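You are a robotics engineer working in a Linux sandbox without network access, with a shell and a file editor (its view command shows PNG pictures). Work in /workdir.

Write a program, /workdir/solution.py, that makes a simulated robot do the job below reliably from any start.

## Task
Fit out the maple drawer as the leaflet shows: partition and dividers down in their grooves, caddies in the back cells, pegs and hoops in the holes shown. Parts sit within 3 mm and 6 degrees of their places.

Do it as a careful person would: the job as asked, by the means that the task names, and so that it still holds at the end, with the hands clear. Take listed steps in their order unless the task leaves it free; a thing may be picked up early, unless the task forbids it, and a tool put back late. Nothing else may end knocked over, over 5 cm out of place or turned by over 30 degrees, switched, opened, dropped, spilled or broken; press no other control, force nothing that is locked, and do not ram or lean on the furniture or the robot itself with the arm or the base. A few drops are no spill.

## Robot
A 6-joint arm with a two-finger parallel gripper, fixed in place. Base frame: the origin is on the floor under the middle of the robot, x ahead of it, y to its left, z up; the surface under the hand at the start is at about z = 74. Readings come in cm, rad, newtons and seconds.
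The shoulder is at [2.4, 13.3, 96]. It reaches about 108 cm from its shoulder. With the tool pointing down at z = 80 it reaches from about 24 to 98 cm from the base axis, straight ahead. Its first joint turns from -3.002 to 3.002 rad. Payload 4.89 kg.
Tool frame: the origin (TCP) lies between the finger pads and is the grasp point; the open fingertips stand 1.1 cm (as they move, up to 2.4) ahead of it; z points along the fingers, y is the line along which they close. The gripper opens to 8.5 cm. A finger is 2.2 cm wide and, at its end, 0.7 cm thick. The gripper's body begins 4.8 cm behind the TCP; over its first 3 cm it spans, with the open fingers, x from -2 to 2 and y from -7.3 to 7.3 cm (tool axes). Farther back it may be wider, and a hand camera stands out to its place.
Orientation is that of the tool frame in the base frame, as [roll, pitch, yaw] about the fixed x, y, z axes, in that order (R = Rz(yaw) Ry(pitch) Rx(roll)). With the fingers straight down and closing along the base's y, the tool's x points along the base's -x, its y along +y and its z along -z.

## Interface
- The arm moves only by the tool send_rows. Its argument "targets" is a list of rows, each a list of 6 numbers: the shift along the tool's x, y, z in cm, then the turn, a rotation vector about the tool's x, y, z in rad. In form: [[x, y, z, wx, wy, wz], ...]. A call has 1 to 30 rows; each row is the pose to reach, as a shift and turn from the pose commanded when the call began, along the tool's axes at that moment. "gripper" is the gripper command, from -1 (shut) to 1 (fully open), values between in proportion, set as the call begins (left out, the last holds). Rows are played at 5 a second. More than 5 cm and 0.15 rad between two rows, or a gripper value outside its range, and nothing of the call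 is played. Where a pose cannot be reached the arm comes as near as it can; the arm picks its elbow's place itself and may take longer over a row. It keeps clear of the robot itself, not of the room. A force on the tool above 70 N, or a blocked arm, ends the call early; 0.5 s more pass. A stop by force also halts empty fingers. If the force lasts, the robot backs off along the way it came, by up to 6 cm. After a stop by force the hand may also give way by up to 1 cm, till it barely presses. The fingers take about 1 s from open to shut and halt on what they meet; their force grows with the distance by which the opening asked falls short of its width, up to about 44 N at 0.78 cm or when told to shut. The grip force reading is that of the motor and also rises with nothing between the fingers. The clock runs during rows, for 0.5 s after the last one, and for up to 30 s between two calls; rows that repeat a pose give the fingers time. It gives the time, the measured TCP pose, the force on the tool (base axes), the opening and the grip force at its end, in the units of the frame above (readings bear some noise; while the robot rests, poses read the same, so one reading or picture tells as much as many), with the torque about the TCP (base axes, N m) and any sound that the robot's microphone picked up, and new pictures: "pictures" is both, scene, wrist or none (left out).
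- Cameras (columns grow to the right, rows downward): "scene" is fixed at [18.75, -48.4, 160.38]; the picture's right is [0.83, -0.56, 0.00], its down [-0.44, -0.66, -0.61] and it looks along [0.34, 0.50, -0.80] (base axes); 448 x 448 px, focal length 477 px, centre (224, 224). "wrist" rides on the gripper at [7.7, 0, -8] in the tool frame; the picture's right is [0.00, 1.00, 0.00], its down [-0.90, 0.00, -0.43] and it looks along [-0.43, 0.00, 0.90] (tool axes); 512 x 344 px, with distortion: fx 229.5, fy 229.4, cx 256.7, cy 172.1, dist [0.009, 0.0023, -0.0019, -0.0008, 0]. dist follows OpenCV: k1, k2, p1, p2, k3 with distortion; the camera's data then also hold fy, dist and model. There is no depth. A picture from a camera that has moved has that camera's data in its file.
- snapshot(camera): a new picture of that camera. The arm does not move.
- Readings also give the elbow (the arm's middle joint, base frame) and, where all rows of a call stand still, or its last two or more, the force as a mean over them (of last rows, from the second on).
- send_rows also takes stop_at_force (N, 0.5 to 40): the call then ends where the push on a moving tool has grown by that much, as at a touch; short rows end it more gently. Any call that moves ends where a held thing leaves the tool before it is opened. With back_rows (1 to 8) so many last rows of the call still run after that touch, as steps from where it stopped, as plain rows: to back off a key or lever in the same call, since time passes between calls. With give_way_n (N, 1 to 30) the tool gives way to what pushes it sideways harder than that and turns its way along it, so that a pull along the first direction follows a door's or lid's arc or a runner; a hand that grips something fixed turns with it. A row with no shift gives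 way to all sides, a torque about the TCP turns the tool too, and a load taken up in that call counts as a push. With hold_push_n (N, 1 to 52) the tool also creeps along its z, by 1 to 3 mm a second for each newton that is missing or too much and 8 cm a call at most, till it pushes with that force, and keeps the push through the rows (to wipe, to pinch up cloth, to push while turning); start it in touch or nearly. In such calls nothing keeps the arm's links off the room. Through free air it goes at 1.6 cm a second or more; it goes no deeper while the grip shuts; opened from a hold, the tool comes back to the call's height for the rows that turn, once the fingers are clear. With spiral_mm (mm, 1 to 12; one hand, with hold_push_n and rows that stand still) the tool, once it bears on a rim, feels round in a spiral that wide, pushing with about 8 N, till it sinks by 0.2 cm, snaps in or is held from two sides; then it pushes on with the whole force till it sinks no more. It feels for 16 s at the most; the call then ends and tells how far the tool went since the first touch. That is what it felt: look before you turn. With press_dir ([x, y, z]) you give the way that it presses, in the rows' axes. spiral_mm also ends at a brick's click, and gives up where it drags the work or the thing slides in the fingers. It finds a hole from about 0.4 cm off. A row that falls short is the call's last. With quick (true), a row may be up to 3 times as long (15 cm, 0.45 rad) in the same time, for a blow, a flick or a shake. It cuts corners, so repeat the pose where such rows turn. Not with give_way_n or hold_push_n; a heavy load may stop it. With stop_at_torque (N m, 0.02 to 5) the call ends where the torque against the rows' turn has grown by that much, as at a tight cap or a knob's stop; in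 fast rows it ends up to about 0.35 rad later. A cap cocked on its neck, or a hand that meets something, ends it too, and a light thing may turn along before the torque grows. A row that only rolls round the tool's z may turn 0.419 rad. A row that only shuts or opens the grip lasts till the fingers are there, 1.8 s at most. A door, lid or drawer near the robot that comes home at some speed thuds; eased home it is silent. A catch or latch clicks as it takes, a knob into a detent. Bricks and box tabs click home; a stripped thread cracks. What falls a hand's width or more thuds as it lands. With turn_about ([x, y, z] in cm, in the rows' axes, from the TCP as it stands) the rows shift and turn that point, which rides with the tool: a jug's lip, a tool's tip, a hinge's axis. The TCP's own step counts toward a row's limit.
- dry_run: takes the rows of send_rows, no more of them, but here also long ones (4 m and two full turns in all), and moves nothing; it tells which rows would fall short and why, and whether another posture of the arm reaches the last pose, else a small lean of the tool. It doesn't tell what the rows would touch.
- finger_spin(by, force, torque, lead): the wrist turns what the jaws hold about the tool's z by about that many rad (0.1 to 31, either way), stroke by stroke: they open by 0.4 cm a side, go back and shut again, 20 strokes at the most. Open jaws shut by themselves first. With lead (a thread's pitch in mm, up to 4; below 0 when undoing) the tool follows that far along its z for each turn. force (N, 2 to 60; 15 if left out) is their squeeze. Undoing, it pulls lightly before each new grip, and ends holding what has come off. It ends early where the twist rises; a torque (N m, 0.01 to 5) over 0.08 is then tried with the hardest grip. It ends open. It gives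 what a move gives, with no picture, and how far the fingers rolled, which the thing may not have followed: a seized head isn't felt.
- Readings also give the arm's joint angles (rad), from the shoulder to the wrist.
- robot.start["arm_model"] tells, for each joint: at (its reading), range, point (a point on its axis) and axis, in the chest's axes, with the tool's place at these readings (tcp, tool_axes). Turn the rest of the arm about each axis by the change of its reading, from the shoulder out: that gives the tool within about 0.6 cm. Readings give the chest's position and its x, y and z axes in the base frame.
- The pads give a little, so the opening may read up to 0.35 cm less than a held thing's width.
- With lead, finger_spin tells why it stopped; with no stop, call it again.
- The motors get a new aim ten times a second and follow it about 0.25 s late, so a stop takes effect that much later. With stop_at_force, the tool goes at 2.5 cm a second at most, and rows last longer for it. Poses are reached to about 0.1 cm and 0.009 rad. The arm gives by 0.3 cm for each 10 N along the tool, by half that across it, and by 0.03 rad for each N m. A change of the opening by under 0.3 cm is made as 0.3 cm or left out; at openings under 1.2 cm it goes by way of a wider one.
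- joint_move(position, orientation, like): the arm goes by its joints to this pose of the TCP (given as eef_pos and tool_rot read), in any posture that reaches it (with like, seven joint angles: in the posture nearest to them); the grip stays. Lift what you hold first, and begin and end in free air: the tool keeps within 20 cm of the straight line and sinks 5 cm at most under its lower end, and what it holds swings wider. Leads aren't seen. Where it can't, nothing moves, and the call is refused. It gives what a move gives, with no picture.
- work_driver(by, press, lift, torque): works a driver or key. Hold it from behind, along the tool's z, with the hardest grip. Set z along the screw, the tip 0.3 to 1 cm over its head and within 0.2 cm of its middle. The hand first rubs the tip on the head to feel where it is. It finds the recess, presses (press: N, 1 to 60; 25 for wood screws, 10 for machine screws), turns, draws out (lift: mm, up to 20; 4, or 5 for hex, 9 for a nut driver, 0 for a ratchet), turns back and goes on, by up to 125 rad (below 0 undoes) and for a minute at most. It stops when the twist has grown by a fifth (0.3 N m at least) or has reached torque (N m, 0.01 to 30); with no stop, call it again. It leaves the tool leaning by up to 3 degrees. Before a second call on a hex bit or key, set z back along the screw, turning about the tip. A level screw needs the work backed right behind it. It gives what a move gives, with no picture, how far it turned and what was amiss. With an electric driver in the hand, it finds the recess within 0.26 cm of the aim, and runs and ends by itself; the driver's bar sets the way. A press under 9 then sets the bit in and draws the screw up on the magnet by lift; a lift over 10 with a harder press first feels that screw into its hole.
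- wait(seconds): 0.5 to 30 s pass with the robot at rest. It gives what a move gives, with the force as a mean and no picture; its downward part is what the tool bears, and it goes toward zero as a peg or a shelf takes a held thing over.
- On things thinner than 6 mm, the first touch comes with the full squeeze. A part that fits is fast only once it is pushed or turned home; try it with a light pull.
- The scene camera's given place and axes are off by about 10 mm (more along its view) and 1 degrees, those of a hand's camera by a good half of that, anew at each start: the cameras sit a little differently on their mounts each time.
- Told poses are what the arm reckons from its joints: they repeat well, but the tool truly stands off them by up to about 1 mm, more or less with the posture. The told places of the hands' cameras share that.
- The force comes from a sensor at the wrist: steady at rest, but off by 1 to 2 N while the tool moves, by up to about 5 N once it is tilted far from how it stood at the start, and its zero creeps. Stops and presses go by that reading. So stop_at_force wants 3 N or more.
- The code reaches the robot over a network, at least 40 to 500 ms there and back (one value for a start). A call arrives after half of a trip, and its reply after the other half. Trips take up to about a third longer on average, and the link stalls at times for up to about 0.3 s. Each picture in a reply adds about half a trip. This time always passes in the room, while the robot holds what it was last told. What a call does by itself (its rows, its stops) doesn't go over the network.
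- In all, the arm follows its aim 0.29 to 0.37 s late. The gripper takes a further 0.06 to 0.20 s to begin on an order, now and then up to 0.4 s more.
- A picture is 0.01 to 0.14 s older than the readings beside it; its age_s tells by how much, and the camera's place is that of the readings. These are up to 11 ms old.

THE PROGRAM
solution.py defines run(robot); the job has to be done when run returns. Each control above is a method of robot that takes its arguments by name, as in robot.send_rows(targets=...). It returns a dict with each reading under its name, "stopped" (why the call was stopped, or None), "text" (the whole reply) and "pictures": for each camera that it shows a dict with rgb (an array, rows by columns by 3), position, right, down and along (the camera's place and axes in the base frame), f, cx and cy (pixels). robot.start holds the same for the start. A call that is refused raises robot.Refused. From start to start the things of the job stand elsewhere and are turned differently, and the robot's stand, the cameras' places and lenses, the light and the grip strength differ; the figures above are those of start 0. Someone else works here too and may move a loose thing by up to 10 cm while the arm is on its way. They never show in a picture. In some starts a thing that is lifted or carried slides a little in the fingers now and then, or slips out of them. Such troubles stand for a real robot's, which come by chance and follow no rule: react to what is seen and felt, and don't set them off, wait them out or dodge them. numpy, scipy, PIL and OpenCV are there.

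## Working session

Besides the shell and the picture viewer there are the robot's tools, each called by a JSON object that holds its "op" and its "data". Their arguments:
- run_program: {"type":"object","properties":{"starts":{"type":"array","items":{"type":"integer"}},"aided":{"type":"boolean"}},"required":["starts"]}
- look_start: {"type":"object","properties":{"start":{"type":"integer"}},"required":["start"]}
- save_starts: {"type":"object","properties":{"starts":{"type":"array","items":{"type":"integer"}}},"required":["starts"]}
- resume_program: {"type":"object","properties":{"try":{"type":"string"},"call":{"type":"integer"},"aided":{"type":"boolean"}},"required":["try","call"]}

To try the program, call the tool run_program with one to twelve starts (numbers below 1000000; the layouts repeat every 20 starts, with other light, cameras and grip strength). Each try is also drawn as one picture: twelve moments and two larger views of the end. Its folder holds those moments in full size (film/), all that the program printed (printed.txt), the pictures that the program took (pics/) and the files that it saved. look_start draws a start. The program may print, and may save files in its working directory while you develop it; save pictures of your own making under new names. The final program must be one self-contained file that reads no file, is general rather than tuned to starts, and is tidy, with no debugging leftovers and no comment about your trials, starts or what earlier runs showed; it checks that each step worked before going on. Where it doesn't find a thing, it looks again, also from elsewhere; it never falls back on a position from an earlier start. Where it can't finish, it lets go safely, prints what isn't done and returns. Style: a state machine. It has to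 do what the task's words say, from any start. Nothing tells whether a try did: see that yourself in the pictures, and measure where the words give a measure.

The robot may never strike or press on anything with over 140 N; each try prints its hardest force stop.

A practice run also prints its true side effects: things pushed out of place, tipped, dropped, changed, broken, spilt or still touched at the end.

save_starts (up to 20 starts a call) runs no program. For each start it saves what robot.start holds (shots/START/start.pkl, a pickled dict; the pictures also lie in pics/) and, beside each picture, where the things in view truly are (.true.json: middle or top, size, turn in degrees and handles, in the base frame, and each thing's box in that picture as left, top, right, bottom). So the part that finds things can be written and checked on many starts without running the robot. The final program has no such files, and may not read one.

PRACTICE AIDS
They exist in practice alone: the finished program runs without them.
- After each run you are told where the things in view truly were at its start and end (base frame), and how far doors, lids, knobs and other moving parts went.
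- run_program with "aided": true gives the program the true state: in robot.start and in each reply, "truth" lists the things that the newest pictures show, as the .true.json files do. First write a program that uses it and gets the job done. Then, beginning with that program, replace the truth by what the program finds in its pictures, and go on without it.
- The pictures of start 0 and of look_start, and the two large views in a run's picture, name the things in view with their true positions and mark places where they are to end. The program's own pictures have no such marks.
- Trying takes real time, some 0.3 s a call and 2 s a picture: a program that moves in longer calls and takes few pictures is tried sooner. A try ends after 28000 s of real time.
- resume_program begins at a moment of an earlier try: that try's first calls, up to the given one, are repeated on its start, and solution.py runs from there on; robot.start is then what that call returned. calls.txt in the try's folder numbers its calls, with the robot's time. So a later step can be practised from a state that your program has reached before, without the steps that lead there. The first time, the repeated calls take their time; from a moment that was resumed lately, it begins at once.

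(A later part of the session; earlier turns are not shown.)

View /workdir/runs/024_start172/film.png

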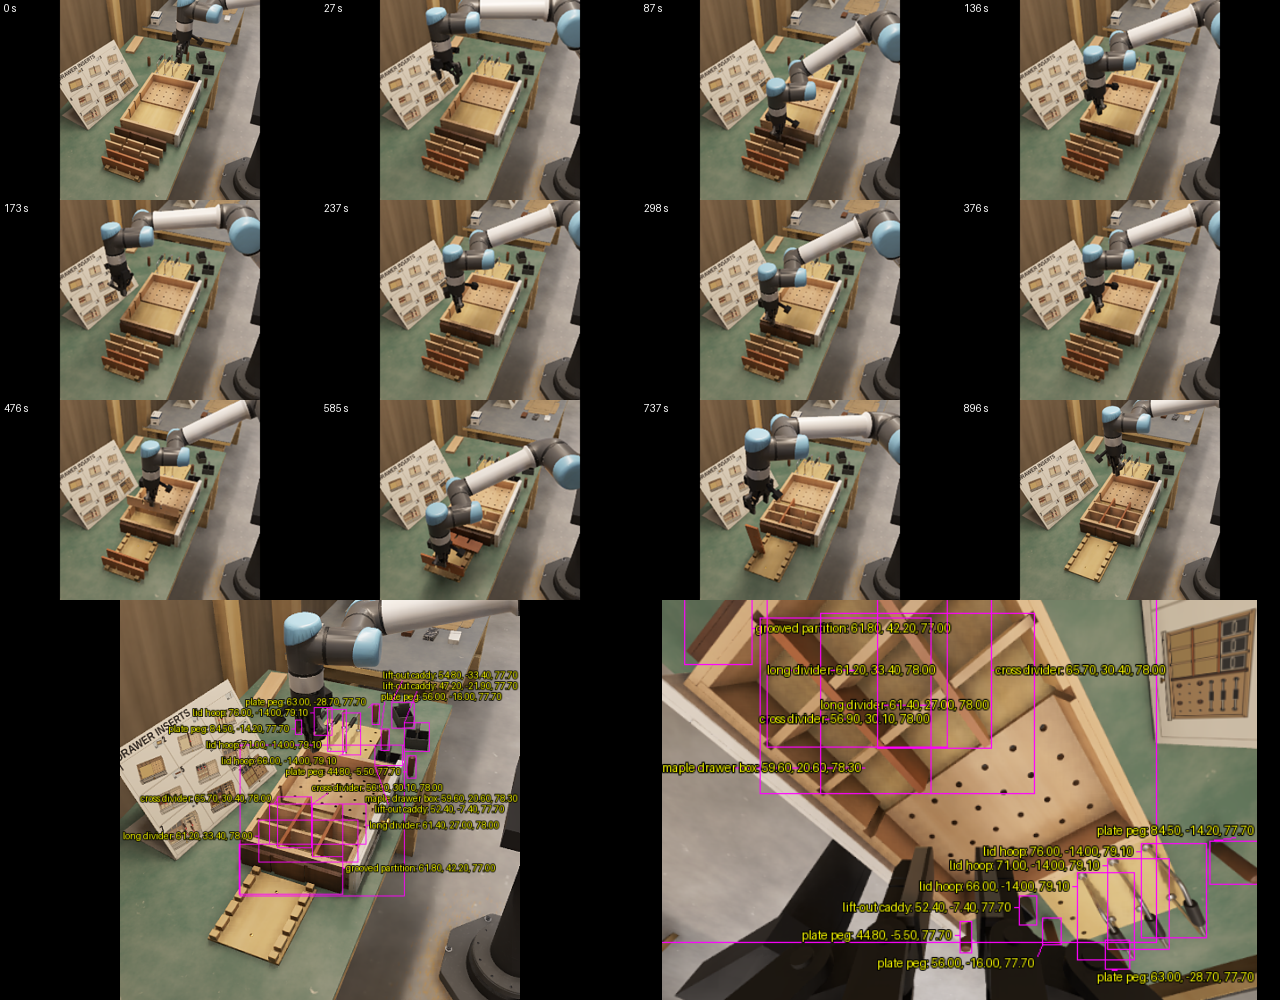

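```bash
cd /workdir; ls; wc -l src/*.py; cat dev/mk.sh; cat src/i_job.py
```

```text
dev
log.txt
pics
runs
shots
solution.py
src
start0
   111 src/a_base.py
   211 src/b2_shapes.py
   122 src/b_arm.py
   117 src/c_camera.py
    76 src/d_fit.py
    82 src/e_drawer.py
   201 src/f_search.py
   473 src/g_world.py
   316 src/h_plan.py
   453 src/i_job.py
  2162 total
#!/bin/bash
# mk.sh dev|final [extra dev files]
cd /workdir; F="src/a_base.py src/b_arm.py src/b2_shapes.py src/c_camera.py src/d_fit.py src/e_drawer.py src/f_search.py src/g_world.py src/h_plan.py src/i_job.py"
m=$1; shift
if [ $m = dev ]; then cat $F dev/devlog.py "$@" dev/tail.py > solution.py; else cat $F | grep -v '#dev$' > solution.py; fi
python -c "compile(open('solution.py').read(),'s','exec')"; wc -l solution.py


# ------------------------------------------------------------------------------ the job

# Camera places, points to look at and yaws of the hand that cover the table within the arm's reach.
SURVEY = [((48, 15, 124), (60, 15), 0), ((36, -24, 114), (42, -22), -0.3), ((55, -6, 112), (58, -8), -1.5),
          ((58, -32, 112), (61, -38), -1.5), ((66, -28, 112), (83, -28), -0.3), ((68, 6, 114), (88, 2), 0),
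          ((70, 30, 112), (68, 42), 1.4), ((46, 54, 112), (60, 44), 0.3)]
CLOSE_VIEWS = [((0, -8, 25), 1.4), ((-12, 0, 23), 0), ((0, -3, 25), -1.4)]
WIGGLES = (0.14, 0.22, 0.32)


class Stuck(Exception):
    """The job cannot go on."""


class Job:
    """The state machine. Each state is a method that returns the next state, or None at the end."""

    def __init__(self, robot):
        self.robot, self.arm, self.world = robot, Arm(robot), World()
        self.planner = Planner(self.arm, self.world)
        self.tries = collections.Counter()
        self.slot = self.part = self.plan = self.aside = self.hold = self.target = self.stirred = None
        self.sighting, self.first_hold, self.loose = [], None, False

    def run(self):
        state = self.survey
        try:
            while state:
                self.robot.tag = state.__name__; log("%6.1f" % self.arm.reply["clock"], state.__name__, self.slot.name if self.slot else "", self.arm.pose.p, "w", self.arm.width)  #dev
                state = state()
        except (Stuck, self.robot.Refused) as trouble:
            self.give_up(trouble)

    # Helpers of the states.

    def count(self, what, most):
        """Count another try at something for the present slot."""
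        key = what, SLOTS.index(self.slot) if self.slot else None
        self.tries[key] += 1
        if self.tries[key] > most:
            raise Stuck(f"could not {what}")
        return self.tries[key]

    def picture(self):
        reply = {**self.arm.reply, **self.robot.snapshot(camera="wrist")}
        set_truth(reply)  #dev
        return View(reply, self.world.lens)

    def holding(self):
        """Whether the part is still in the fingers; it is taken to move with them."""
        if self.hold:
            self.part.pose = self.arm.pose @ self.hold
        return bool(self.hold) and self.arm.width > 0.25

    def travel(self, end, width=None):
        first, second = self.planner.route(end, self.part if self.holding() else None)
        return self.arm.move(first, first, second, end, rest=2, width=width)

    def look_from(self, eye, target, yaw):
        pose = self.planner.viewpoint(np.array(eye, float), np.array(target, float), yaw)
        if pose:
            self.travel(self.planner.route(pose, self.part if self.holding() else None)[1])
        return self.picture()

    def look_over_table(self, attempt=1):
        shift = np.array([-4, 5, 3]) * (attempt - 1)
        return [self.look_from(eye + shift, (*target, PEGBOARD_Z), yaw) for eye, target, yaw in SURVEY]

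    def look_around(self, point, radius, height, count=4):
        heading = self.arm.posture(Frame(point, DOWN))[0]
        target = np.r_[point[:2], max(point[2], TABLE_Z + 3)]
        yaws = heading + np.linspace(-2.3, 2.3, count) * (1 if self.arm.split(self.arm.aim)[6] < heading else -1)
        return [self.look_from(target + spin(yaw) @ [-radius, 0, height], target, yaw) for yaw in yaws]

    def let_go(self):
        self.hold, self.world.failures, self.world.blocked = None, [], []
        self.arm.jaws(min(self.arm.width + 1.0, WIDEST))
        self.arm.move(self.arm.aim.backed(2), self.arm.aim.backed(HOVER + 1), stride=2.0, rest=2)

    def lose(self):
        """Forget the part. One that has slipped out of the fingers did so a little way back, and has fallen."""
        log("   LOSE", self.arm.pose.p, self.arm.reply["stopped"], self.arm.reply.get("heard"))  #dev
        if self.hold:
            self.world.suspect(self.plan.pick.p)
            back = (self.plan.pick.p - self.arm.pose.p) * [1, 1, 0]
            self.part.pose = self.part.pose.shifted(unit(back) * min(norm(back), 5)).at_height(TABLE_Z)
        self.hold = None
        self.world.forget(self.part)
        return self.search

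    def height(self):
        """How far the held part is above its goal."""
        return self.arm.pose.p[2] - self.target.p[2]

    def goals(self):
        return self.aside or self.world.goals(self.slot)

    def aim_at(self, goals):
        """Set the tool's target for the held part from what is known now; False if there is none."""
        self.hold = self.arm.pose.inverse() @ self.part.pose
        planners = self.planner, self.planner.bolder()
        targets = (planner.place(self.part, self.hold, self.arm.width, goals)[1] for planner in planners)
        self.target = next(filter(None, targets), None)
        return bool(self.target)

    def aim_aside(self, berth=True):
        """Set a target for putting the held part down, to take it anew; False if there is none."""
        asides = itertools.islice(self.planner.asides(self.part), 0 if berth else 1, None)
        self.aside = next((poses for poses in asides if poses and self.aim_at(poses)), None)
        return bool(self.aside)

    def measure(self):
        """Look at the held part and the drawer together; False if the part is gone or the drawer has moved."""
        if not self.holding():
            return False
        view = self.picture()
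        self.world.track_held(self.part, view, self.loose)
        found = self.world.track_drawer([view])
        return (self.aim_at([nearest(self.goals(), self.part.pose)]) or self.aim_at(self.goals())) and found

    def pinned(self):
        """Whether the held part is a hoop that is to be stood in holes."""
        return self.part.kind is HOOPS and (self.target @ self.hold).R[2, 2] > 0.9

    def pins_in(self):
        """Whether a picture shows the held peg or hoop in its holes."""
        part, view = self.part, self.picture()
        if part.kind is PEGS:
            return self.world.sits(part, self.slot, [view])
        goal, seen = nearest(self.goals(), part.pose), self.world.track_held(part, view, True)
        errors = part.pose(HOOP_PINS) - goal(HOOP_PINS)
        log("   pins", seen, *errors)  #dev
        return seen and norm(errors[:, :2]).max() < 0.7 and errors[:, 2].max() < 0.3

    def plumb(self):
        """Make up for what is still wrong with the tool's turn, so that the part's lowest end comes down true."""
        shape, pose = self.part.shape, self.target @ self.hold
        foot = self.hold(shape.middle - np.abs(pose.R[2]) @ shape.size / 2 * pose.R[2])
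        self.target = Frame(self.target(foot) - self.arm.pose.R @ foot, self.arm.aim.R)

    def lower(self, force):
        """Go down by feel, very slowly where the part meets its place."""
        arm, inside = self.arm, self.part.kind.entry - 0.55
        if self.height() < inside or arm.feel(arm.aim.at_height(self.target.p[2] + inside), force - 0.5, 0.15):
            arm.feel(arm.aim.at_height(self.target.p[2] - 0.5), force)

    def wiggle(self, radius):
        """Circle with a light push on the part, so that it drops over the edge that it has caught on."""
        arm, twist = self.arm, radius / max(20, 1.5 * self.part.shape.size[0])
        outside = self.height() > self.part.kind.entry - 0.3
        arm.move(self.target.at_height(arm.pose.p[2] - 0.18), rest=0)
        middle, hold = arm.aim @ self.hold, self.hold.inverse()
        poses = [Frame(middle.p + spin(phase) @ [radius, 0, 0], spin(twist * np.sin(2.5 * phase)) @ middle.R) @ hold
                 for phase in np.linspace(0, 3 * np.pi, 16)]
        arm.play(poses + [arm.aim], **({"stop_at_force": 6} if outside else {}))

    # The states.

    def survey(self):
        """Look over the table, learn the camera from the pegboard, and find all things."""
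        attempt = self.count("find the drawer", 3)
        views = self.look_over_table(attempt)
        guesses = [guess for view in views for guess in grid_guesses(view, 1)]
        if not guesses:
            return self.survey
        grid = max(guesses, key=lambda guess: len(guess[1].holes))[0].p
        views += [self.look_from(grid + offset, grid, yaw) for offset, yaw in CLOSE_VIEWS]
        self.world.lens.mount = np.zeros(6)
        self.world.drawer = calibrate(views, self.world.lens)
        if not self.world.drawer:
            return self.survey
        log("  mount", self.world.lens.mount, "drawer", self.world.drawer.p, self.world.drawer.yaw)  #dev
        self.world.table = Table(views)
        self.world.update(views[:len(SURVEY) + 1])
        if any(map(self.world.missing, STOCK)):
            self.world.update(self.look_over_table(attempt + 1))
        self.world.table.add(self.world.things())
        self.world.berths += [(HOOP, part.pose @ Frame(HOOP.foot)) for part in self.world.parts
                              if part.kind is HOOPS and not part.askew]
        return self.choose

    def choose(self):
        """Choose a part and a way to take it: one that has fallen into the drawer, or one for the next step."""
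        world = self.world
        if self.stirred is not None:
            return self.review
        if not world.empty_slots():
            return self.inspect
        loose = [part for part in world.parts if not part.slot and part.kind not in FIXTURES]
        self.slot = ([world.next_slot(part) for part in loose if world.in_drawer(part)] + world.empty_slots())[0]
        parts = [part for part in loose if part.kind is self.slot.kind]
        if not any(world.missing(slot.kind) for slot in world.empty_slots()):
            world.lost = []
        elif self.tries["misses"] < 4:
            return self.search
        self.plan = self.planner.plan(parts)
        if not self.plan:
            world.lost, world.failures, world.blocked = world.lost or [part.middle for part in parts], [], []
            return self.search
        self.part, self.slot, self.tries["misses"] = self.plan.part, world.next_slot(self.plan.part), 0
        if isinstance(self.plan, Shove):
            return self.shove
        self.aside = self.plan.aside
        return self.approach

    def shove(self):
        """Push or drag a fallen part, which the fingers cannot get round, clear of its neighbours."""
        self.count(f"push the {self.slot.name} clear", 6)
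        arm, (part, start, end, drags) = self.arm, self.plan
        way = (end.p - start.p) * [1, 1, 0]
        self.travel(start.backed(HOVER), 0)
        if arm.feel(start):
            if not drags:
                arm.move(end, stride=0.25, stop_at_force=8)
            elif not arm.feel(start.backed(-2.5), 4):
                arm.play(arm.between(arm.aim, arm.aim.shifted(way), max(0.2, norm(way) / 29), 1), hold_push_n=4)
            log("   shoved", drags, arm.pose.p - start.p, end.p - start.p, arm.force, (arm.reply["stopped"] or "")[:50])  #dev
            part.pose = part.pose.shifted((arm.pose.p - start.p) * [1, 1, 0])
            arm.move(arm.aim.shifted(UP if drags else -unit(way)))
        arm.move(arm.aim.backed(HOVER), stride=2.0)
        return self.lose()

    def review(self):
        """Look at where a fallen part was taken from, since that may have upset its neighbours."""
        point, self.stirred = self.stirred, None
        self.world.update(self.look_around(point, 13, 29), point)
        return self.choose

    def search(self):
        """Look again for what is missing: where it may be, there from closer, all over the table, in the drawer."""
        attempt = self.count(f"find a {self.slot.name} that can be taken", 16)
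        world, (rounds, step) = self.world, divmod(self.tries["misses"], 4)
        if step == 2 or not world.lost:
            world.update(self.look_over_table(1 + attempt % 2))
        else:
            point = world.drawer([0, 9, 0]) if step == 3 else world.lost[-1 - rounds % len(world.lost)]
            world.update(self.look_around(point, *((9, 24, 5) if step == 1 else (13, 29))), point, rounds > 0)
        self.tries["misses"] += 1
        return self.choose

    def approach(self):
        """Hover over the part and see where it is now."""
        self.count(f"get at the {self.slot.name}", 16)
        log("   plan cost %.2f" % self.plan.cost, "grip", self.plan.grip.tool.p, "lean %.2f" % angle(self.plan.pick.R[:, 2], -UP), "open", self.plan.opening, "roll %.2f" % self.arm.posture(self.plan.pick)[1])  #dev
        self.travel(self.plan.pick.backed(HOVER), self.plan.opening)
        self.sighting = [self.picture()]
        if not self.world.track(self.part, self.sighting):
            return self.lose()
        grips = self.part.kind.all_grips if self.aside else self.part.kind.grips
        plans = (planner.pick(self.part, self.goals(), grips) for planner in (self.planner, self.planner.bolder()))
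        before, self.plan = self.plan, next(filter(None, plans), None)
        if not self.plan:
            return self.choose
        change = before.pick.step_to(self.plan.pick)
        return self.grasp if norm(change[:3]) < 1.5 and norm(change[3:]) < 0.3 else self.approach

    def grasp(self):
        """Put the fingers round the part, check that it is between them, and close them."""
        arm, part, pick = self.arm, self.part, self.plan.pick
        if part.askew or part.pose.R[2, 2] < 0.9:
            self.world.failures.append((part.middle, self.plan.grip.width))
        arm.move(pick.backed(4.0), pick.backed(3.0), stride=2.0, rest=0, width=self.plan.opening)
        reached = arm.feel(pick)
        log("   at pick", arm.pose.step_to(pick) * [1, 1, 1, 1e3, 1e3, 1e3], (arm.reply["stopped"] or "")[:60])  #dev
        seen = self.world.track(part, [self.picture()], self.sighting, 0.3)
        step = min((arm.pose.step_to(part.pose @ way @ self.plan.grip.tool) for way in part.kind.sames), key=norm)
        if not seen or (np.abs(step[:3]) > [0.6, 0.4, 0.5]).any():
            self.world.blocked += [] if reached else [pick]
            arm.move(arm.aim.backed(HOVER), stride=2.0)
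            return self.lose()
        arm.jaws(0)
        log("   closed", arm.width, "step", step)  #dev
        if abs(arm.width - self.plan.grip.width) > 0.35:
            arm.jaws(self.plan.opening)
            arm.move(arm.aim.backed(HOVER), stride=2.0)
            return self.lose()
        self.hold = self.first_hold = Frame().nudged(step * [1, 0, 1, 0, 1, 0]) @ self.plan.grip.tool.inverse()
        self.loose = arm.width > 5 if part.kind in BOARDS else part.askew or arm.width < 1
        self.stirred = part.middle if part.askew and self.planner.neighbours(part) else None
        part.views, part.slot = [], None
        return self.carry

    def carry(self):
        """Lift the part and take it to above its goal."""
        self.count(f"carry the {self.slot.name}", 24)
        if self.holding() and (self.aim_at(self.goals()) or self.aim_aside()):
            step = self.arm.pose.step_to(self.target)
            if not self.aside and norm(step[:2]) < 0.5 and abs(step[2]) < 1.5 and norm(step[3:]) < 0.1:
                return self.insert
            if self.pinned() and self.arm.width < 1 and 0.8 > self.part.pose.R[2, 2] > -0.3:
                self.arm.move(*self.planner.uprighting(self.part), rest=0)
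                log("   stood up", self.holding(), self.part.pose.R[2], self.arm.stopped)  #dev
            self.arm.move(self.arm.aim.raised(2.0), stride=1.2, rest=0)
        if self.holding() and self.target:
            self.travel(self.planner.route(self.target.raised(self.part.kind.entry + 2.5), self.part)[1])
        if not self.holding():
            return self.lose()
        if not self.target:
            raise Stuck(f"could not bring the {self.slot.name} to its place")
        return self.carry if self.arm.stopped else self.set_aside if self.aside and not self.pinned() else self.align

    def set_aside(self):
        """Put the part down by feel, to take it anew with a better grip. A board has to drop into the rack's slot."""
        arm, part = self.arm, self.part
        self.measure()
        if self.holding() and self.target:
            arm.move(self.target.at_height(arm.aim.p[2]), self.target.raised(4.0), stride=2.0, rest=0)
            arm.settle(self.target.raised(2.8), 0.006)
            self.measure()
        if not (self.holding() and self.target):
            return self.carry
        self.plumb()
        for offset in (0, 0.25, -0.25, 0.5, -0.5):
            aim = self.target.shifted(offset * (self.target @ self.hold).R[:, 1])
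            arm.move(arm.aim.at_height(aim.p[2] + 2.5), aim.raised(2.5), stride=1.0)
            arm.feel(aim.raised(-1.0), 4)
            log("   aside %.2f" % self.height(), part.pose.R[2], arm.force, (arm.reply["stopped"] or "")[:50])  #dev
            if not self.holding():
                return self.lose()
            if self.height() < 0.8 or part.kind not in BOARDS:
                self.let_go()
                part.views = [self.picture()]
                seen = self.world.track(part, self.look_around(part.middle, 13, 29, 3))
                return self.choose if seen else self.lose()
        return self.carry

    def align(self):
        """Bring the part just above its place, by what the camera shows of both."""
        self.count(f"line up the {self.slot.name}", 16)
        tolerances = [0.008, 0.008, self.part.kind.play]
        for attempt in range(4):
            if not self.measure():
                return self.reorient if self.holding() else self.lose()
            hover = self.target.raised(self.part.kind.entry + 1.2)
            log("   off", hover.p - self.arm.pose.p, turn_vector(hover.R @ self.arm.pose.R.T) * 1e3)  #dev
            near = norm(hover.p - self.arm.pose.p) < 0.3
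            if attempt and near and (attempt > 1 or self.arm.turned_as(hover, tolerances)):
                break
            if self.height() > self.part.kind.entry + 3.5:
                self.arm.move(hover.at_height(self.arm.aim.p[2]), hover.raised(1.0), stride=2.0, rest=0)
            if not self.holding() or not self.arm.settle(hover, tolerances):
                return self.carry
        return self.insert

    def reorient(self):
        """Look for the drawer from higher up, with the part in the hand."""
        self.count(f"find the drawer for the {self.slot.name}", 3)
        views = self.look_around(self.world.drawer([0, 6, 0]), 12, 36)
        if self.holding() and not self.world.track_drawer(views):
            self.world.find_drawer(views)
        return self.carry

    def insert(self):
        """Lower the part by feel, and search in small circles where it catches."""
        arm, kind = self.arm, self.part.kind
        attempt = self.count(f"get the {self.slot.name} down into its place", 10)
        self.plumb()
        arm.move(self.target.raised(min(self.height(), kind.entry + 0.7)), rest=0)
        for caught in range(4):
            self.lower(4 + 2 * caught)
            log("   down %.2f" % self.height(), (arm.pose.p - self.target.p)[:2], arm.force, arm.reply["wrist_torque"], (arm.reply["stopped"] or "")[:50])  #dev
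            if not self.holding():
                return self.lose()
            if self.height() < (1.5 if kind.entry > 1.5 else 0.28 if caught < 3 else 0.65):
                smooth = caught == 0 and attempt == 1 and not self.loose and norm(self.hold.p - self.first_hold.p) < 0.3
                if kind not in (HOOPS, PEGS) or smooth or attempt > 7 or self.pins_in():
                    return self.centre
                break
            if caught == 3 or kind in BOARDS and self.height() > 3.6 and caught >= min(attempt - 1, 2):
                break
            if kind is PEGS:
                arm.play([arm.aim] * 10, hold_push_n=10, spiral_mm=3 + caught, press_dir=list(-arm.aim.R[2]))
            else:
                self.wiggle(WIGGLES[caught])
            log("   searched %.2f" % self.height(), (arm.pose.p - self.target.p)[:2], arm.force, arm.reply["wrist_torque"], (arm.reply["stopped"] or "")[:70])  #dev
        arm.move(arm.aim.at_height(self.target.p[2] + kind.entry + 4), stride=1.0, rest=2)
        if kind not in BOARDS:
            self.hold, self.loose = self.first_hold, kind is HOOPS or not self.loose
        if not self.holding():
            return self.lose()
        if kind in BOARDS:
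            return self.straighten
        return self.carry if attempt % 3 == 0 and self.aim_aside(not self.aside) else self.align

    def straighten(self):
        """Press a board that has caught, and so may have swung in the fingers, lightly onto the drawer's flat rim."""
        arm, part = self.arm, self.part
        rims = [self.world.drawer @ rim.raised(part.shape.size[2]) @ way for rim in RIMS for way in BOTH_WAYS]
        if self.aim_at(rims) and arm.move(self.target.raised(4.0), stride=3.0):
            arm.feel(self.target.raised(-2.0), 12)
            arm.move(arm.aim.raised(-0.2), rest=3)
            log("   on rim %.2f" % self.height(), arm.force, (arm.reply["stopped"] or "")[:50])  #dev
            if self.holding():
                self.hold = arm.pose.inverse() @ part.pose.at_height(rims[0].p[2] - 0.1)
        if self.holding() and self.count(f"straighten the {self.slot.name}", 9) % 3 == 0:
            self.aim_aside()
        return self.carry

    def centre(self):
        """Slide a board in its grooves till its notches are where the cross dividers will come down."""
        arm, world = self.arm, self.world
        for _ in range(4 * (self.part.kind in (PARTITIONS, LONGS))):
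            views = [self.picture()]
            if not (self.holding() and world.track_drawer(views)):
                break
            shift = world.drawer.local(world.fit_seated(self.part, self.slot, views).p)[0]
            log("   centre %.2f" % shift)  #dev
            if abs(shift) < 0.05:
                break
            aim = arm.aim.shifted(-np.clip(shift, -0.25, 0.25) * world.drawer.R[:, 0])
            arm.move(aim.raised(0.5), aim, stride=0.5, rest=2)
        return self.release if self.holding() else self.lose()

    def release(self):
        """Let go, back off, and check that the part sits in its place."""
        self.let_go()
        views = [self.picture()]
        self.world.track_drawer(views)
        if self.aside:
            self.part.pose = nearest(self.aside, self.part.pose)
            return self.choose if self.world.track(self.part, views) else self.lose()
        if not self.world.sits(self.part, self.slot, views):
            return self.lose()
        self.world.seat(self.part, self.slot)
        return self.choose

    def inspect(self):
        """Look at the finished drawer from four sides, and go back to whatever is out of place."""
        self.count("get all parts to stay in their places", 3)
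        middle = self.world.drawer([0, 9, 0])
        self.world.update(self.look_around(middle, 12, 31), middle)
        if self.world.empty_slots():
            return self.choose
        print("All parts sit in their places.")
        return None

    def give_up(self, trouble):
        """Put down what the hand holds, draw back, and tell what is left to do."""
        log("GIVE UP", trouble)  #dev
        if self.holding() and self.aim_at(self.planner.clearings(self.part, [self.part.pose.R])):
            self.travel(self.target.raised(3.0))
        if self.holding():
            self.arm.feel(self.arm.aim.at_height(TABLE_Z + 2.5))
            self.let_go()
        self.arm.move(self.arm.drawn_in(self.arm.aim.at_height(max(self.arm.aim.p[2], TABLE_Z + 22))))
        left = collections.Counter(slot.name for slot in self.world.empty_slots())
        print(f"Stopped: {trouble}. Not in place:", ", ".join(f"{count} x {name}" for name, count in left.items()))


def run(robot):
    Job(robot).run()
```

```bash
cd /workdir; cat src/h_plan.py
```

```text
# ------------------------------------------------------------------------------ planning

HOVER, WIDEST = 6.5, 8.5
SIGHT = np.array([-0.3, 0.0, 0.954])
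Plan = collections.namedtuple("Plan", "cost part grip pick opening aside", defaults=[None] * 5)
Shove = collections.namedtuple("Shove", "part start end drags")


def fits_round(shape, grip, opening):
    """Whether the open hand stays clear of the shape that it is to grip."""
    hand = hand_shape(round(opening, 1))
    return min(shape.solid.distance(grip.tool(hand.skin)).min(),
               hand.solid.distance(grip.tool.local(shape.skin)).min()) > 0.15


def alike(tool, other):
    """Whether two poses of the tool put the fingers in about the same places."""
    return norm(tool.p - other.p) < 1.2 and np.abs(np.diag(tool.R.T @ other.R)).min() > 0.98


def remembered(items):
    """An iterator whose copies share what has been worked out once."""
    return itertools.tee(items, 1)[0]


class Planner:
    """Chooses grips and ways that the arm reaches and that keep clear of things; with a slack, less strictly."""

    def __init__(self, arm, world, slack=0.0):
        self.arm, self.world, self.slack = arm, world, slack

    def bolder(self):
        return Planner(self.arm, self.world, 0.3)

    def strain(self, tool, lift):
        """How far the wrist has to roll for a pose of the tool; infinite if the arm cannot work there."""
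        if not all(self.arm.reaches(pose, 0.7 - self.slack) for pose in (tool, tool.backed(HOVER), tool.raised(lift))):
            return np.inf
        return 0.04 * self.arm.posture(tool)[1] ** 2

    def crowding(self, tool, widths, obstacles):
        """How near the hand comes to things at a pose and on its way there; infinite if it would touch."""
        gap = np.inf
        for width, back in [(width, 0) for width in widths] + [(max(widths), 2), (max(widths), 5)]:
            gap = min(gap, obstacles.gap(hand_shape(round(width, 1)), tool.backed(back)))
            if gap < 0.1 - self.slack:
                return np.inf
        wrist = self.arm.wrist_points(tool)
        if min(obstacles.solid.distance(wrist).min(), wrist[:, 2].min() - TABLE_Z) < 7.5 - 2 * self.slack:
            return np.inf
        return 1.5 * max(1.2 - gap, 0) ** 2

    def best_tool(self, tools, widths, obstacles, lift, bound):
        """The cost and the pose of the best of these tool poses, if it costs less than the bound."""
        best = bound, None
        leans = np.arccos(np.clip([-tool.R[2, 2] for tool in tools], -1, 1))
        costs = 2 * leans ** 2 + 0.5 * leans + [0.08 * (3 - np.sum(tool.R * self.arm.aim.R)) for tool in tools]
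        for index in np.argsort(costs):
            tool, cost = tools[index], costs[index]
            if cost < best[0] and leans[index] < 1.3 + self.slack / 4:
                cost += self.strain(tool, lift)
                cost += self.crowding(tool, widths, obstacles) if cost < best[0] else 0
                best = (cost, tool) if cost < best[0] else best
        return best

    def place(self, part, hold, width, goals, obstacles=None, bound=np.inf):
        """The cost and the tool's pose for putting a part, held this way, on the best of the goals."""
        tools = [goal @ hold.inverse() for goal in goals]
        tools = [tool for tool in tools if tool.R[2] @ CAMERA_ON_TOOL > 3 - 3 * self.slack]
        obstacles = obstacles or Obstacles(self.world.things(part))
        return self.best_tool(tools, [min(width + 1, WIDEST)], obstacles, part.kind.entry + 2, bound)

    def take(self, part, pose, grip, obstacles, bound=np.inf):
        """The best plan for closing the fingers on a part in a pose with a given grip; or None."""
        best, tools = Plan(bound), [pose @ way @ grip.tool for way in part.kind.sames]
        tools = [tool for tool in tools if not any(alike(tool, other) for other in self.world.blocked)]
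        if not tools or sum(width == grip.width and norm(place - pose(part.shape.middle)) < 3
                            for place, width in self.world.failures) > 2:
            return None
        for spare, extra in ((2.0, 0.0), (1.1, 0.8)):
            opening, least = min(grip.width + spare, WIDEST), grip.cost + extra
            if least < best.cost:
                cost, tool = self.best_tool(tools, [opening, grip.width], obstacles, 3, best.cost - least)
                if tool and fits_round(part.shape, grip, opening):
                    best = Plan(least + cost, part, grip, tool, opening)
        return best if best.part else None

    def pick(self, part, goals, grips, pose=None):
        """The best plan for taking a part, as it is or from another pose, to one of the goals; or None."""
        best, obstacles = Plan(np.inf), Obstacles(self.world.things(part))
        for grip in grips:
            plan = grip.cost < best.cost and self.take(part, pose or part.pose, grip, obstacles, best.cost)
            if plan:
                cost, end = self.place(part, grip.tool.inverse(), grip.width, goals, obstacles, best.cost - plan.cost)
                best = plan._replace(cost=plan.cost + cost) if end else best
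        return best if best.part else None

    def berths(self, part):
        """Poses in the places that parts came from: as supplied, and for a board in the rack also on its end."""
        shape, others = part.shape, Obstacles(self.world.things(part)[2:])
        slots = [slot for owner, slot in self.world.berths if abs(owner.size[1] - shape.size[1]) < 0.1]
        upright = [shape.lying(axes) for axes in HALF_TURNS[:2]]
        if part.kind not in BOARDS:
            poses = [slot @ pose for slot in slots for pose in upright]
            return [pose for pose in poses if others.gap(shape, pose.raised(1.8)) > 0.7], []
        slots = sorted(slots, key=lambda slot: -others.gap(shape, slot.raised(1) @ upright[0]))[:1]
        on_end = [shape.lying(QUARTER_TURNS[3] @ axes).shifted(end * X) for axes in HALF_TURNS for end in (-6.4, 6.4)]
        return [[slot @ pose for slot in slots for pose in poses if others.gap(shape, slot @ pose) > 0.7]
                for poses in (upright, on_end)]

    def clearings(self, part, lies):
        """Poses of a part that lies in one of these ways, at the two places with the most room around them."""
        table, obstacles, poses = self.world.table, Obstacles(self.world.things(part)), []
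        points = table.points[np.abs(norm((table.points - self.arm.shoulder)[..., :2]) - 60) < 17]
        room = np.minimum(0.7 * table.room(points), obstacles.solid.distance(points + 0.5 * UP))
        for _ in range(2):
            point = points[room.argmax()]
            room[norm(points - point) < 20] = 0
            poses += [level(*point, yaw) @ part.shape.lying(axes) for axes in lies for yaw in np.arange(8) * np.pi / 4]
        return [pose for pose in poses if obstacles.gap(part.shape, pose.raised(1.0)) > 0.95
                and table.room(pose(part.shape.skin)).min() > 2]

    def asides(self, part):
        """Yields lists of poses to put a part down in: one move from its slot, two moves, flat, as it is."""
        kind, (upright, on_end), clearings = part.kind, self.berths(part), self.clearings(part, part.kind.lies)

        def leading_to(ends, grips, poses):
            return [pose @ way for pose in poses if ends and self.pick(part, ends, grips, pose) for way in kind.sames]

        goals, ready = self.world.goals(self.world.next_slot(part)), []
        for poses in (upright, on_end if kind in BOARDS else clearings):
            poses = leading_to(goals, kind.grips, poses)
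            ready += poses
            yield poses
        yield on_end if kind in BOARDS else leading_to(ready, kind.all_grips, clearings * (kind is not PEGS))
        yield [pose @ way for pose in clearings for way in kind.sames]
        yield self.clearings(part, [part.pose.R])

    def open_grips(self, part, pose):
        """The grips with which the fingers get round a part in a pose."""
        obstacles = Obstacles(self.world.things(part))
        return (grip for grip in part.kind.all_grips if self.take(part, pose, grip, obstacles))

    def detour(self, part, asides, pose=None):
        """A plan for putting a part aside, as it is or from another pose; or None."""
        grips = list(self.open_grips(part, pose or part.pose))
        for poses in copy.copy(asides) if grips else []:
            plan = poses and self.pick(part, poses, grips, pose)
            if plan:
                return plan._replace(aside=poses)
        return None

    def slides(self, part, way, things=None):
        """Whether a part can go this way without pressing into what it touches or meeting anything else."""
        for thing in self.world.things(part) if things is None else things:
            obstacle = Obstacles([thing], -np.inf)
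            gaps = [obstacle.gap(part.shape, part.pose.shifted(shift)) for shift in spaced(0 * way, way, 0.6)]
            if min(gaps) < (0.4 if gaps[0] > 0.7 else min(gaps[0], 0) - 0.25):
                return False
        return True

    def neighbours(self, part):
        """The caddies, hoops and pegs near a part that may be moved for its sake, the nearest first."""
        gaps = {other: other.shape.solid.distance(other.pose.local(part.pose(part.shape.skin))).min()
                for other in self.world.parts if other.kind in (CADDIES, HOOPS, PEGS) and other is not part
                and (self.world.in_drawer(part) or not other.slot)}
        return [other for other in sorted(gaps, key=gaps.get) if gaps[other] < 9]

    def put_away(self, others, part):
        """A plan for putting one of the others aside, the first that can be, well clear of a part; or None."""
        near = Obstacles([(part.shape, part.pose)], -np.inf)

        def asides(other):
            return ([pose for pose in poses if near.gap(other.shape, pose) > 5] for poses in self.asides(other))

        return next(filter(None, (self.detour(other, remembered(asides(other))) for other in others)), None)

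    def make_room(self, part, method):
        """A plan for putting aside a neighbour, so that a method of the planner will work for the part; or None."""
        near = self.neighbours(part)
        for count in range(len(near)):
            if method(Planner(self.arm, self.world.without(near[:count + 1]))):
                return self.put_away(near[count::-1], part)
        return None

    def passes(self, start, end, obstacles):
        """Whether the shut hand can go straight from one pose to another."""
        return all(self.strain(pose, 0) + self.crowding(pose, [0.0], obstacles) < np.inf
                   for pose in [start] + self.arm.between(start, end, 1.5, 1))

    def roll(self, part, way):
        """A plan for rolling a flat peg this way, as far as the fingertips stay on it; or None."""
        obstacles, axis = Obstacles(self.world.things(part)), part.pose.R[:, 2]
        for behind, lean, shift, half in itertools.product((1.9, 1.3, 0.8), (0, 0.15, 0.3), (0, -1.5, 1.5), (0, np.pi)):
            tilt = turn(lean * cross(UP, way))
            touch = Frame(part.pose(PEG.pivot) + shift * axis + tilt @ ((1.1 - behind) * way + 0.98 * UP),
                          tilt @ hand_axes(np.arctan2(way[1], way[0]) + half)).backed(tip_reach(0))
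            end = touch.shifted(2 * (behind - 0.15) * way)
            if self.passes(touch, end, obstacles):
                return self.slides(part, way) and Shove(part, touch.backed(1.2), end.backed(1.2), True)
        return None

    def roll_free(self, part):
        """A plan for rolling a flat peg toward the nearest place where the fingers can get round it; or None."""
        if part.kind is not PEGS or abs(part.pose.R[2, 2]) > 0.15:
            return None
        bare, ahead = Planner(self.arm, self.world.without(self.neighbours(part))), unit(cross(part.pose.R[:, 2], UP))
        ways = (side * length * ahead for length in np.arange(1.0, 10.0) for side in (-1, 1))
        way = next((unit(way) for way in ways
                    if bare.slides(part, way) and next(bare.open_grips(part, part.pose.shifted(way)), None)), None)
        if way is None:
            return None
        return self.roll(part, way) or self.make_room(part, lambda planner: planner.roll(part, way))

    def stroke(self, part, way, drags):
        """A plan for moving a part this way with the shut fingers, pushing from behind or dragging from above."""
        obstacles, alone = Obstacles(self.world.things(part)), Obstacles([(part.shape, part.pose)])
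        hand, heading, toward = hand_shape(0.0), np.arctan2(way[1], way[0]), -UP if drags else unit(way)
        middle, standing = part.pose(part.shape.pivot), part.kind in BOARDS and abs(part.pose.R[2, 2]) > 0.8
        depths = [0] if drags else [0.7, 0.2, -1.6] if standing else [0.7, 0.2]
        for aside, lean, depth, quarter in itertools.product((0, 0.5, -0.5), (0, 0.28, -0.28), depths, (1, 3, 0, 2)):
            axes = turn(lean * toward) @ hand_axes(heading + quarter * np.pi / 2)
            tool = Frame(middle + aside * unit(cross(UP, way)), axes).backed(tip_reach(0) - depth)
            poses = (tool.shifted(-back * toward) for back in np.arange(16, -0.3, -0.3))
            touch = next((pose for pose in poses if alone.gap(hand, pose) < 0.1), None)
            if touch and self.passes(touch.shifted(-1.2 * toward), touch.shifted(way), obstacles):
                return Shove(part, touch.shifted(-1.2 * toward), touch.shifted(way), drags)
        return None

    def climb(self, part):
        """A plan for dragging a board that lies tilted against something low up onto it; or None."""
        upward = part.pose.R[:, 2] * np.sign(part.pose.R[2, 2])
        if part.kind in BOARDS and 0.3 < upward[2] < 0.8 and self.slides(part, 3 * upward):
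            return self.stroke(part, 4 * upward, True)
        return None

    def shoves(self, part):
        """Yields plans for moving a part along the ground, each with the pose that it leads to."""
        longest = part.pose.R[:, part.shape.size.argmax()]
        flat = part.kind in BOARDS and abs(part.pose.R[2, 1]) > 0.55
        for eighths, length in itertools.product(((0, 4), (2, 6, 1, 3, 5, 7)), (6.0, 9.5, 13.0)):
            for eighth in eighths:
                way = length * spin(np.arctan2(longest[1], longest[0]) + eighth * np.pi / 4) @ X
                if self.world.table.room(part.middle[None] + way)[0] > 7 and self.slides(part, way):
                    drags = flat or part.kind in BOARDS and eighth in (0, 4)
                    shove = self.stroke(part, way, False) or drags and self.stroke(part, way, True)
                    if shove:
                        yield shove, part.pose.shifted(way)

    def options(self, part):
        """Yields a plan for a part, or None, for each way of getting at it, from the simplest on."""
        slot, asides, shoves = self.world.next_slot(part), remembered(self.asides(part)), remembered(self.shoves(part))
        above = (other for other in self.neighbours(part) if not self.slides(part, 8 * UP, [(other.shape, other.pose)]))
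        yield part.askew and self.put_away(above, part)
        yield slot is self.world.empty_slots()[0] and self.pick(part, self.world.goals(slot), part.kind.grips)
        yield self.detour(part, asides)
        yield next((shove for shove, pose in copy.copy(shoves) if self.detour(part, asides, pose)), None)
        yield self.make_room(part, lambda planner: planner.detour(part, asides))
        yield self.roll_free(part)
        yield self.bolder().detour(part, asides)
        others = [shove for shove, _ in shoves]
        yield self.climb(part) or others and others[RANDOM.integers(len(others))]

    def plan(self, parts):
        """The simplest plan for one of these parts. Those in the drawer come first, those under others last."""
        def urgency(part):
            return not self.world.in_drawer(part), not self.slides(part, 6 * UP)

        def distance(part):
            return norm(part.middle - self.world.drawer(self.world.next_slot(part).pose.p))

        parts = sorted(parts, key=lambda part: (urgency(part), not part.askew, distance(part)))
        for _, group in itertools.groupby(parts, urgency):
            group = list(group)  #dev
            for rank, plans in enumerate(itertools.zip_longest(*map(self.options, group))):
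                log("   chose", rank, *["%s %s %s" % (p.middle, p.pose.R[2], bool(q)) for p, q in zip(group, plans) if q or rank and p.askew])  #dev
                if any(plans):
                    return next(filter(None, plans))
        return None

    def uprighting(self, hoop):
        """Tool poses that stand a held hoop up about its feet, so that its free leg cannot sag; if there is room."""
        axis, obstacles = hoop.pose.R[:, 2], Obstacles(self.world.things(hoop))
        poses = [hinged(hoop.pose(HOOP.foot), swing * unit(cross(axis, UP))).raised(0.8) @ self.arm.aim
                 for swing in np.linspace(0, angle(axis, UP), 16)]
        return poses * all(self.strain(pose, 0) + self.crowding(pose, [WIRE], obstacles) < np.inf for pose in poses)

    def route(self, end, held=None):
        """Waypoints that take the hand, and a part in it, over everything to a pose."""
        start, obstacles = self.arm.aim, Obstacles(self.world.things(held))
        body = np.concatenate([hand_shape(width).skin for width in (0.0, WIDEST)])
        if held:
            body = np.concatenate([body, self.arm.pose.local(held.pose(held.shape.skin))])
        height = min(start.p[2], end.p[2])
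        for _ in range(4):
            over = [self.arm.drawn_in(pose.at_height(max(height, pose.p[2]))) for pose in (start, end)]
            path = [over[0]] + self.arm.between(*over, 2.0, 0.1)
            rises = [pose.p[2] + obstacles.rise(pose(body)) + 2.6 for pose in path]
            if all(rise < pose.p[2] + 0.3 for rise, pose in zip(rises, path)):
                break
            height = max(rises)
        return over

    def viewpoint(self, eye, target, yaw):
        """A pose of the tool that puts the camera at the eye, or as near as it gets, looking at the target."""
        inward = unit((self.arm.shoulder - eye) * [1, 1, 0])
        for way in range(0, 60, 2):
            place, axes = eye + way * inward, hand_axes(yaw)
            sight, wanted = axes @ SIGHT, unit(target - place)
            axes = turn(unit(cross(sight, wanted)) * angle(sight, wanted)) @ axes
            pose = Frame(place - axes @ CAMERA_ON_TOOL, axes)
            if self.arm.reaches(pose, 1.5):
                return pose
        return None
```

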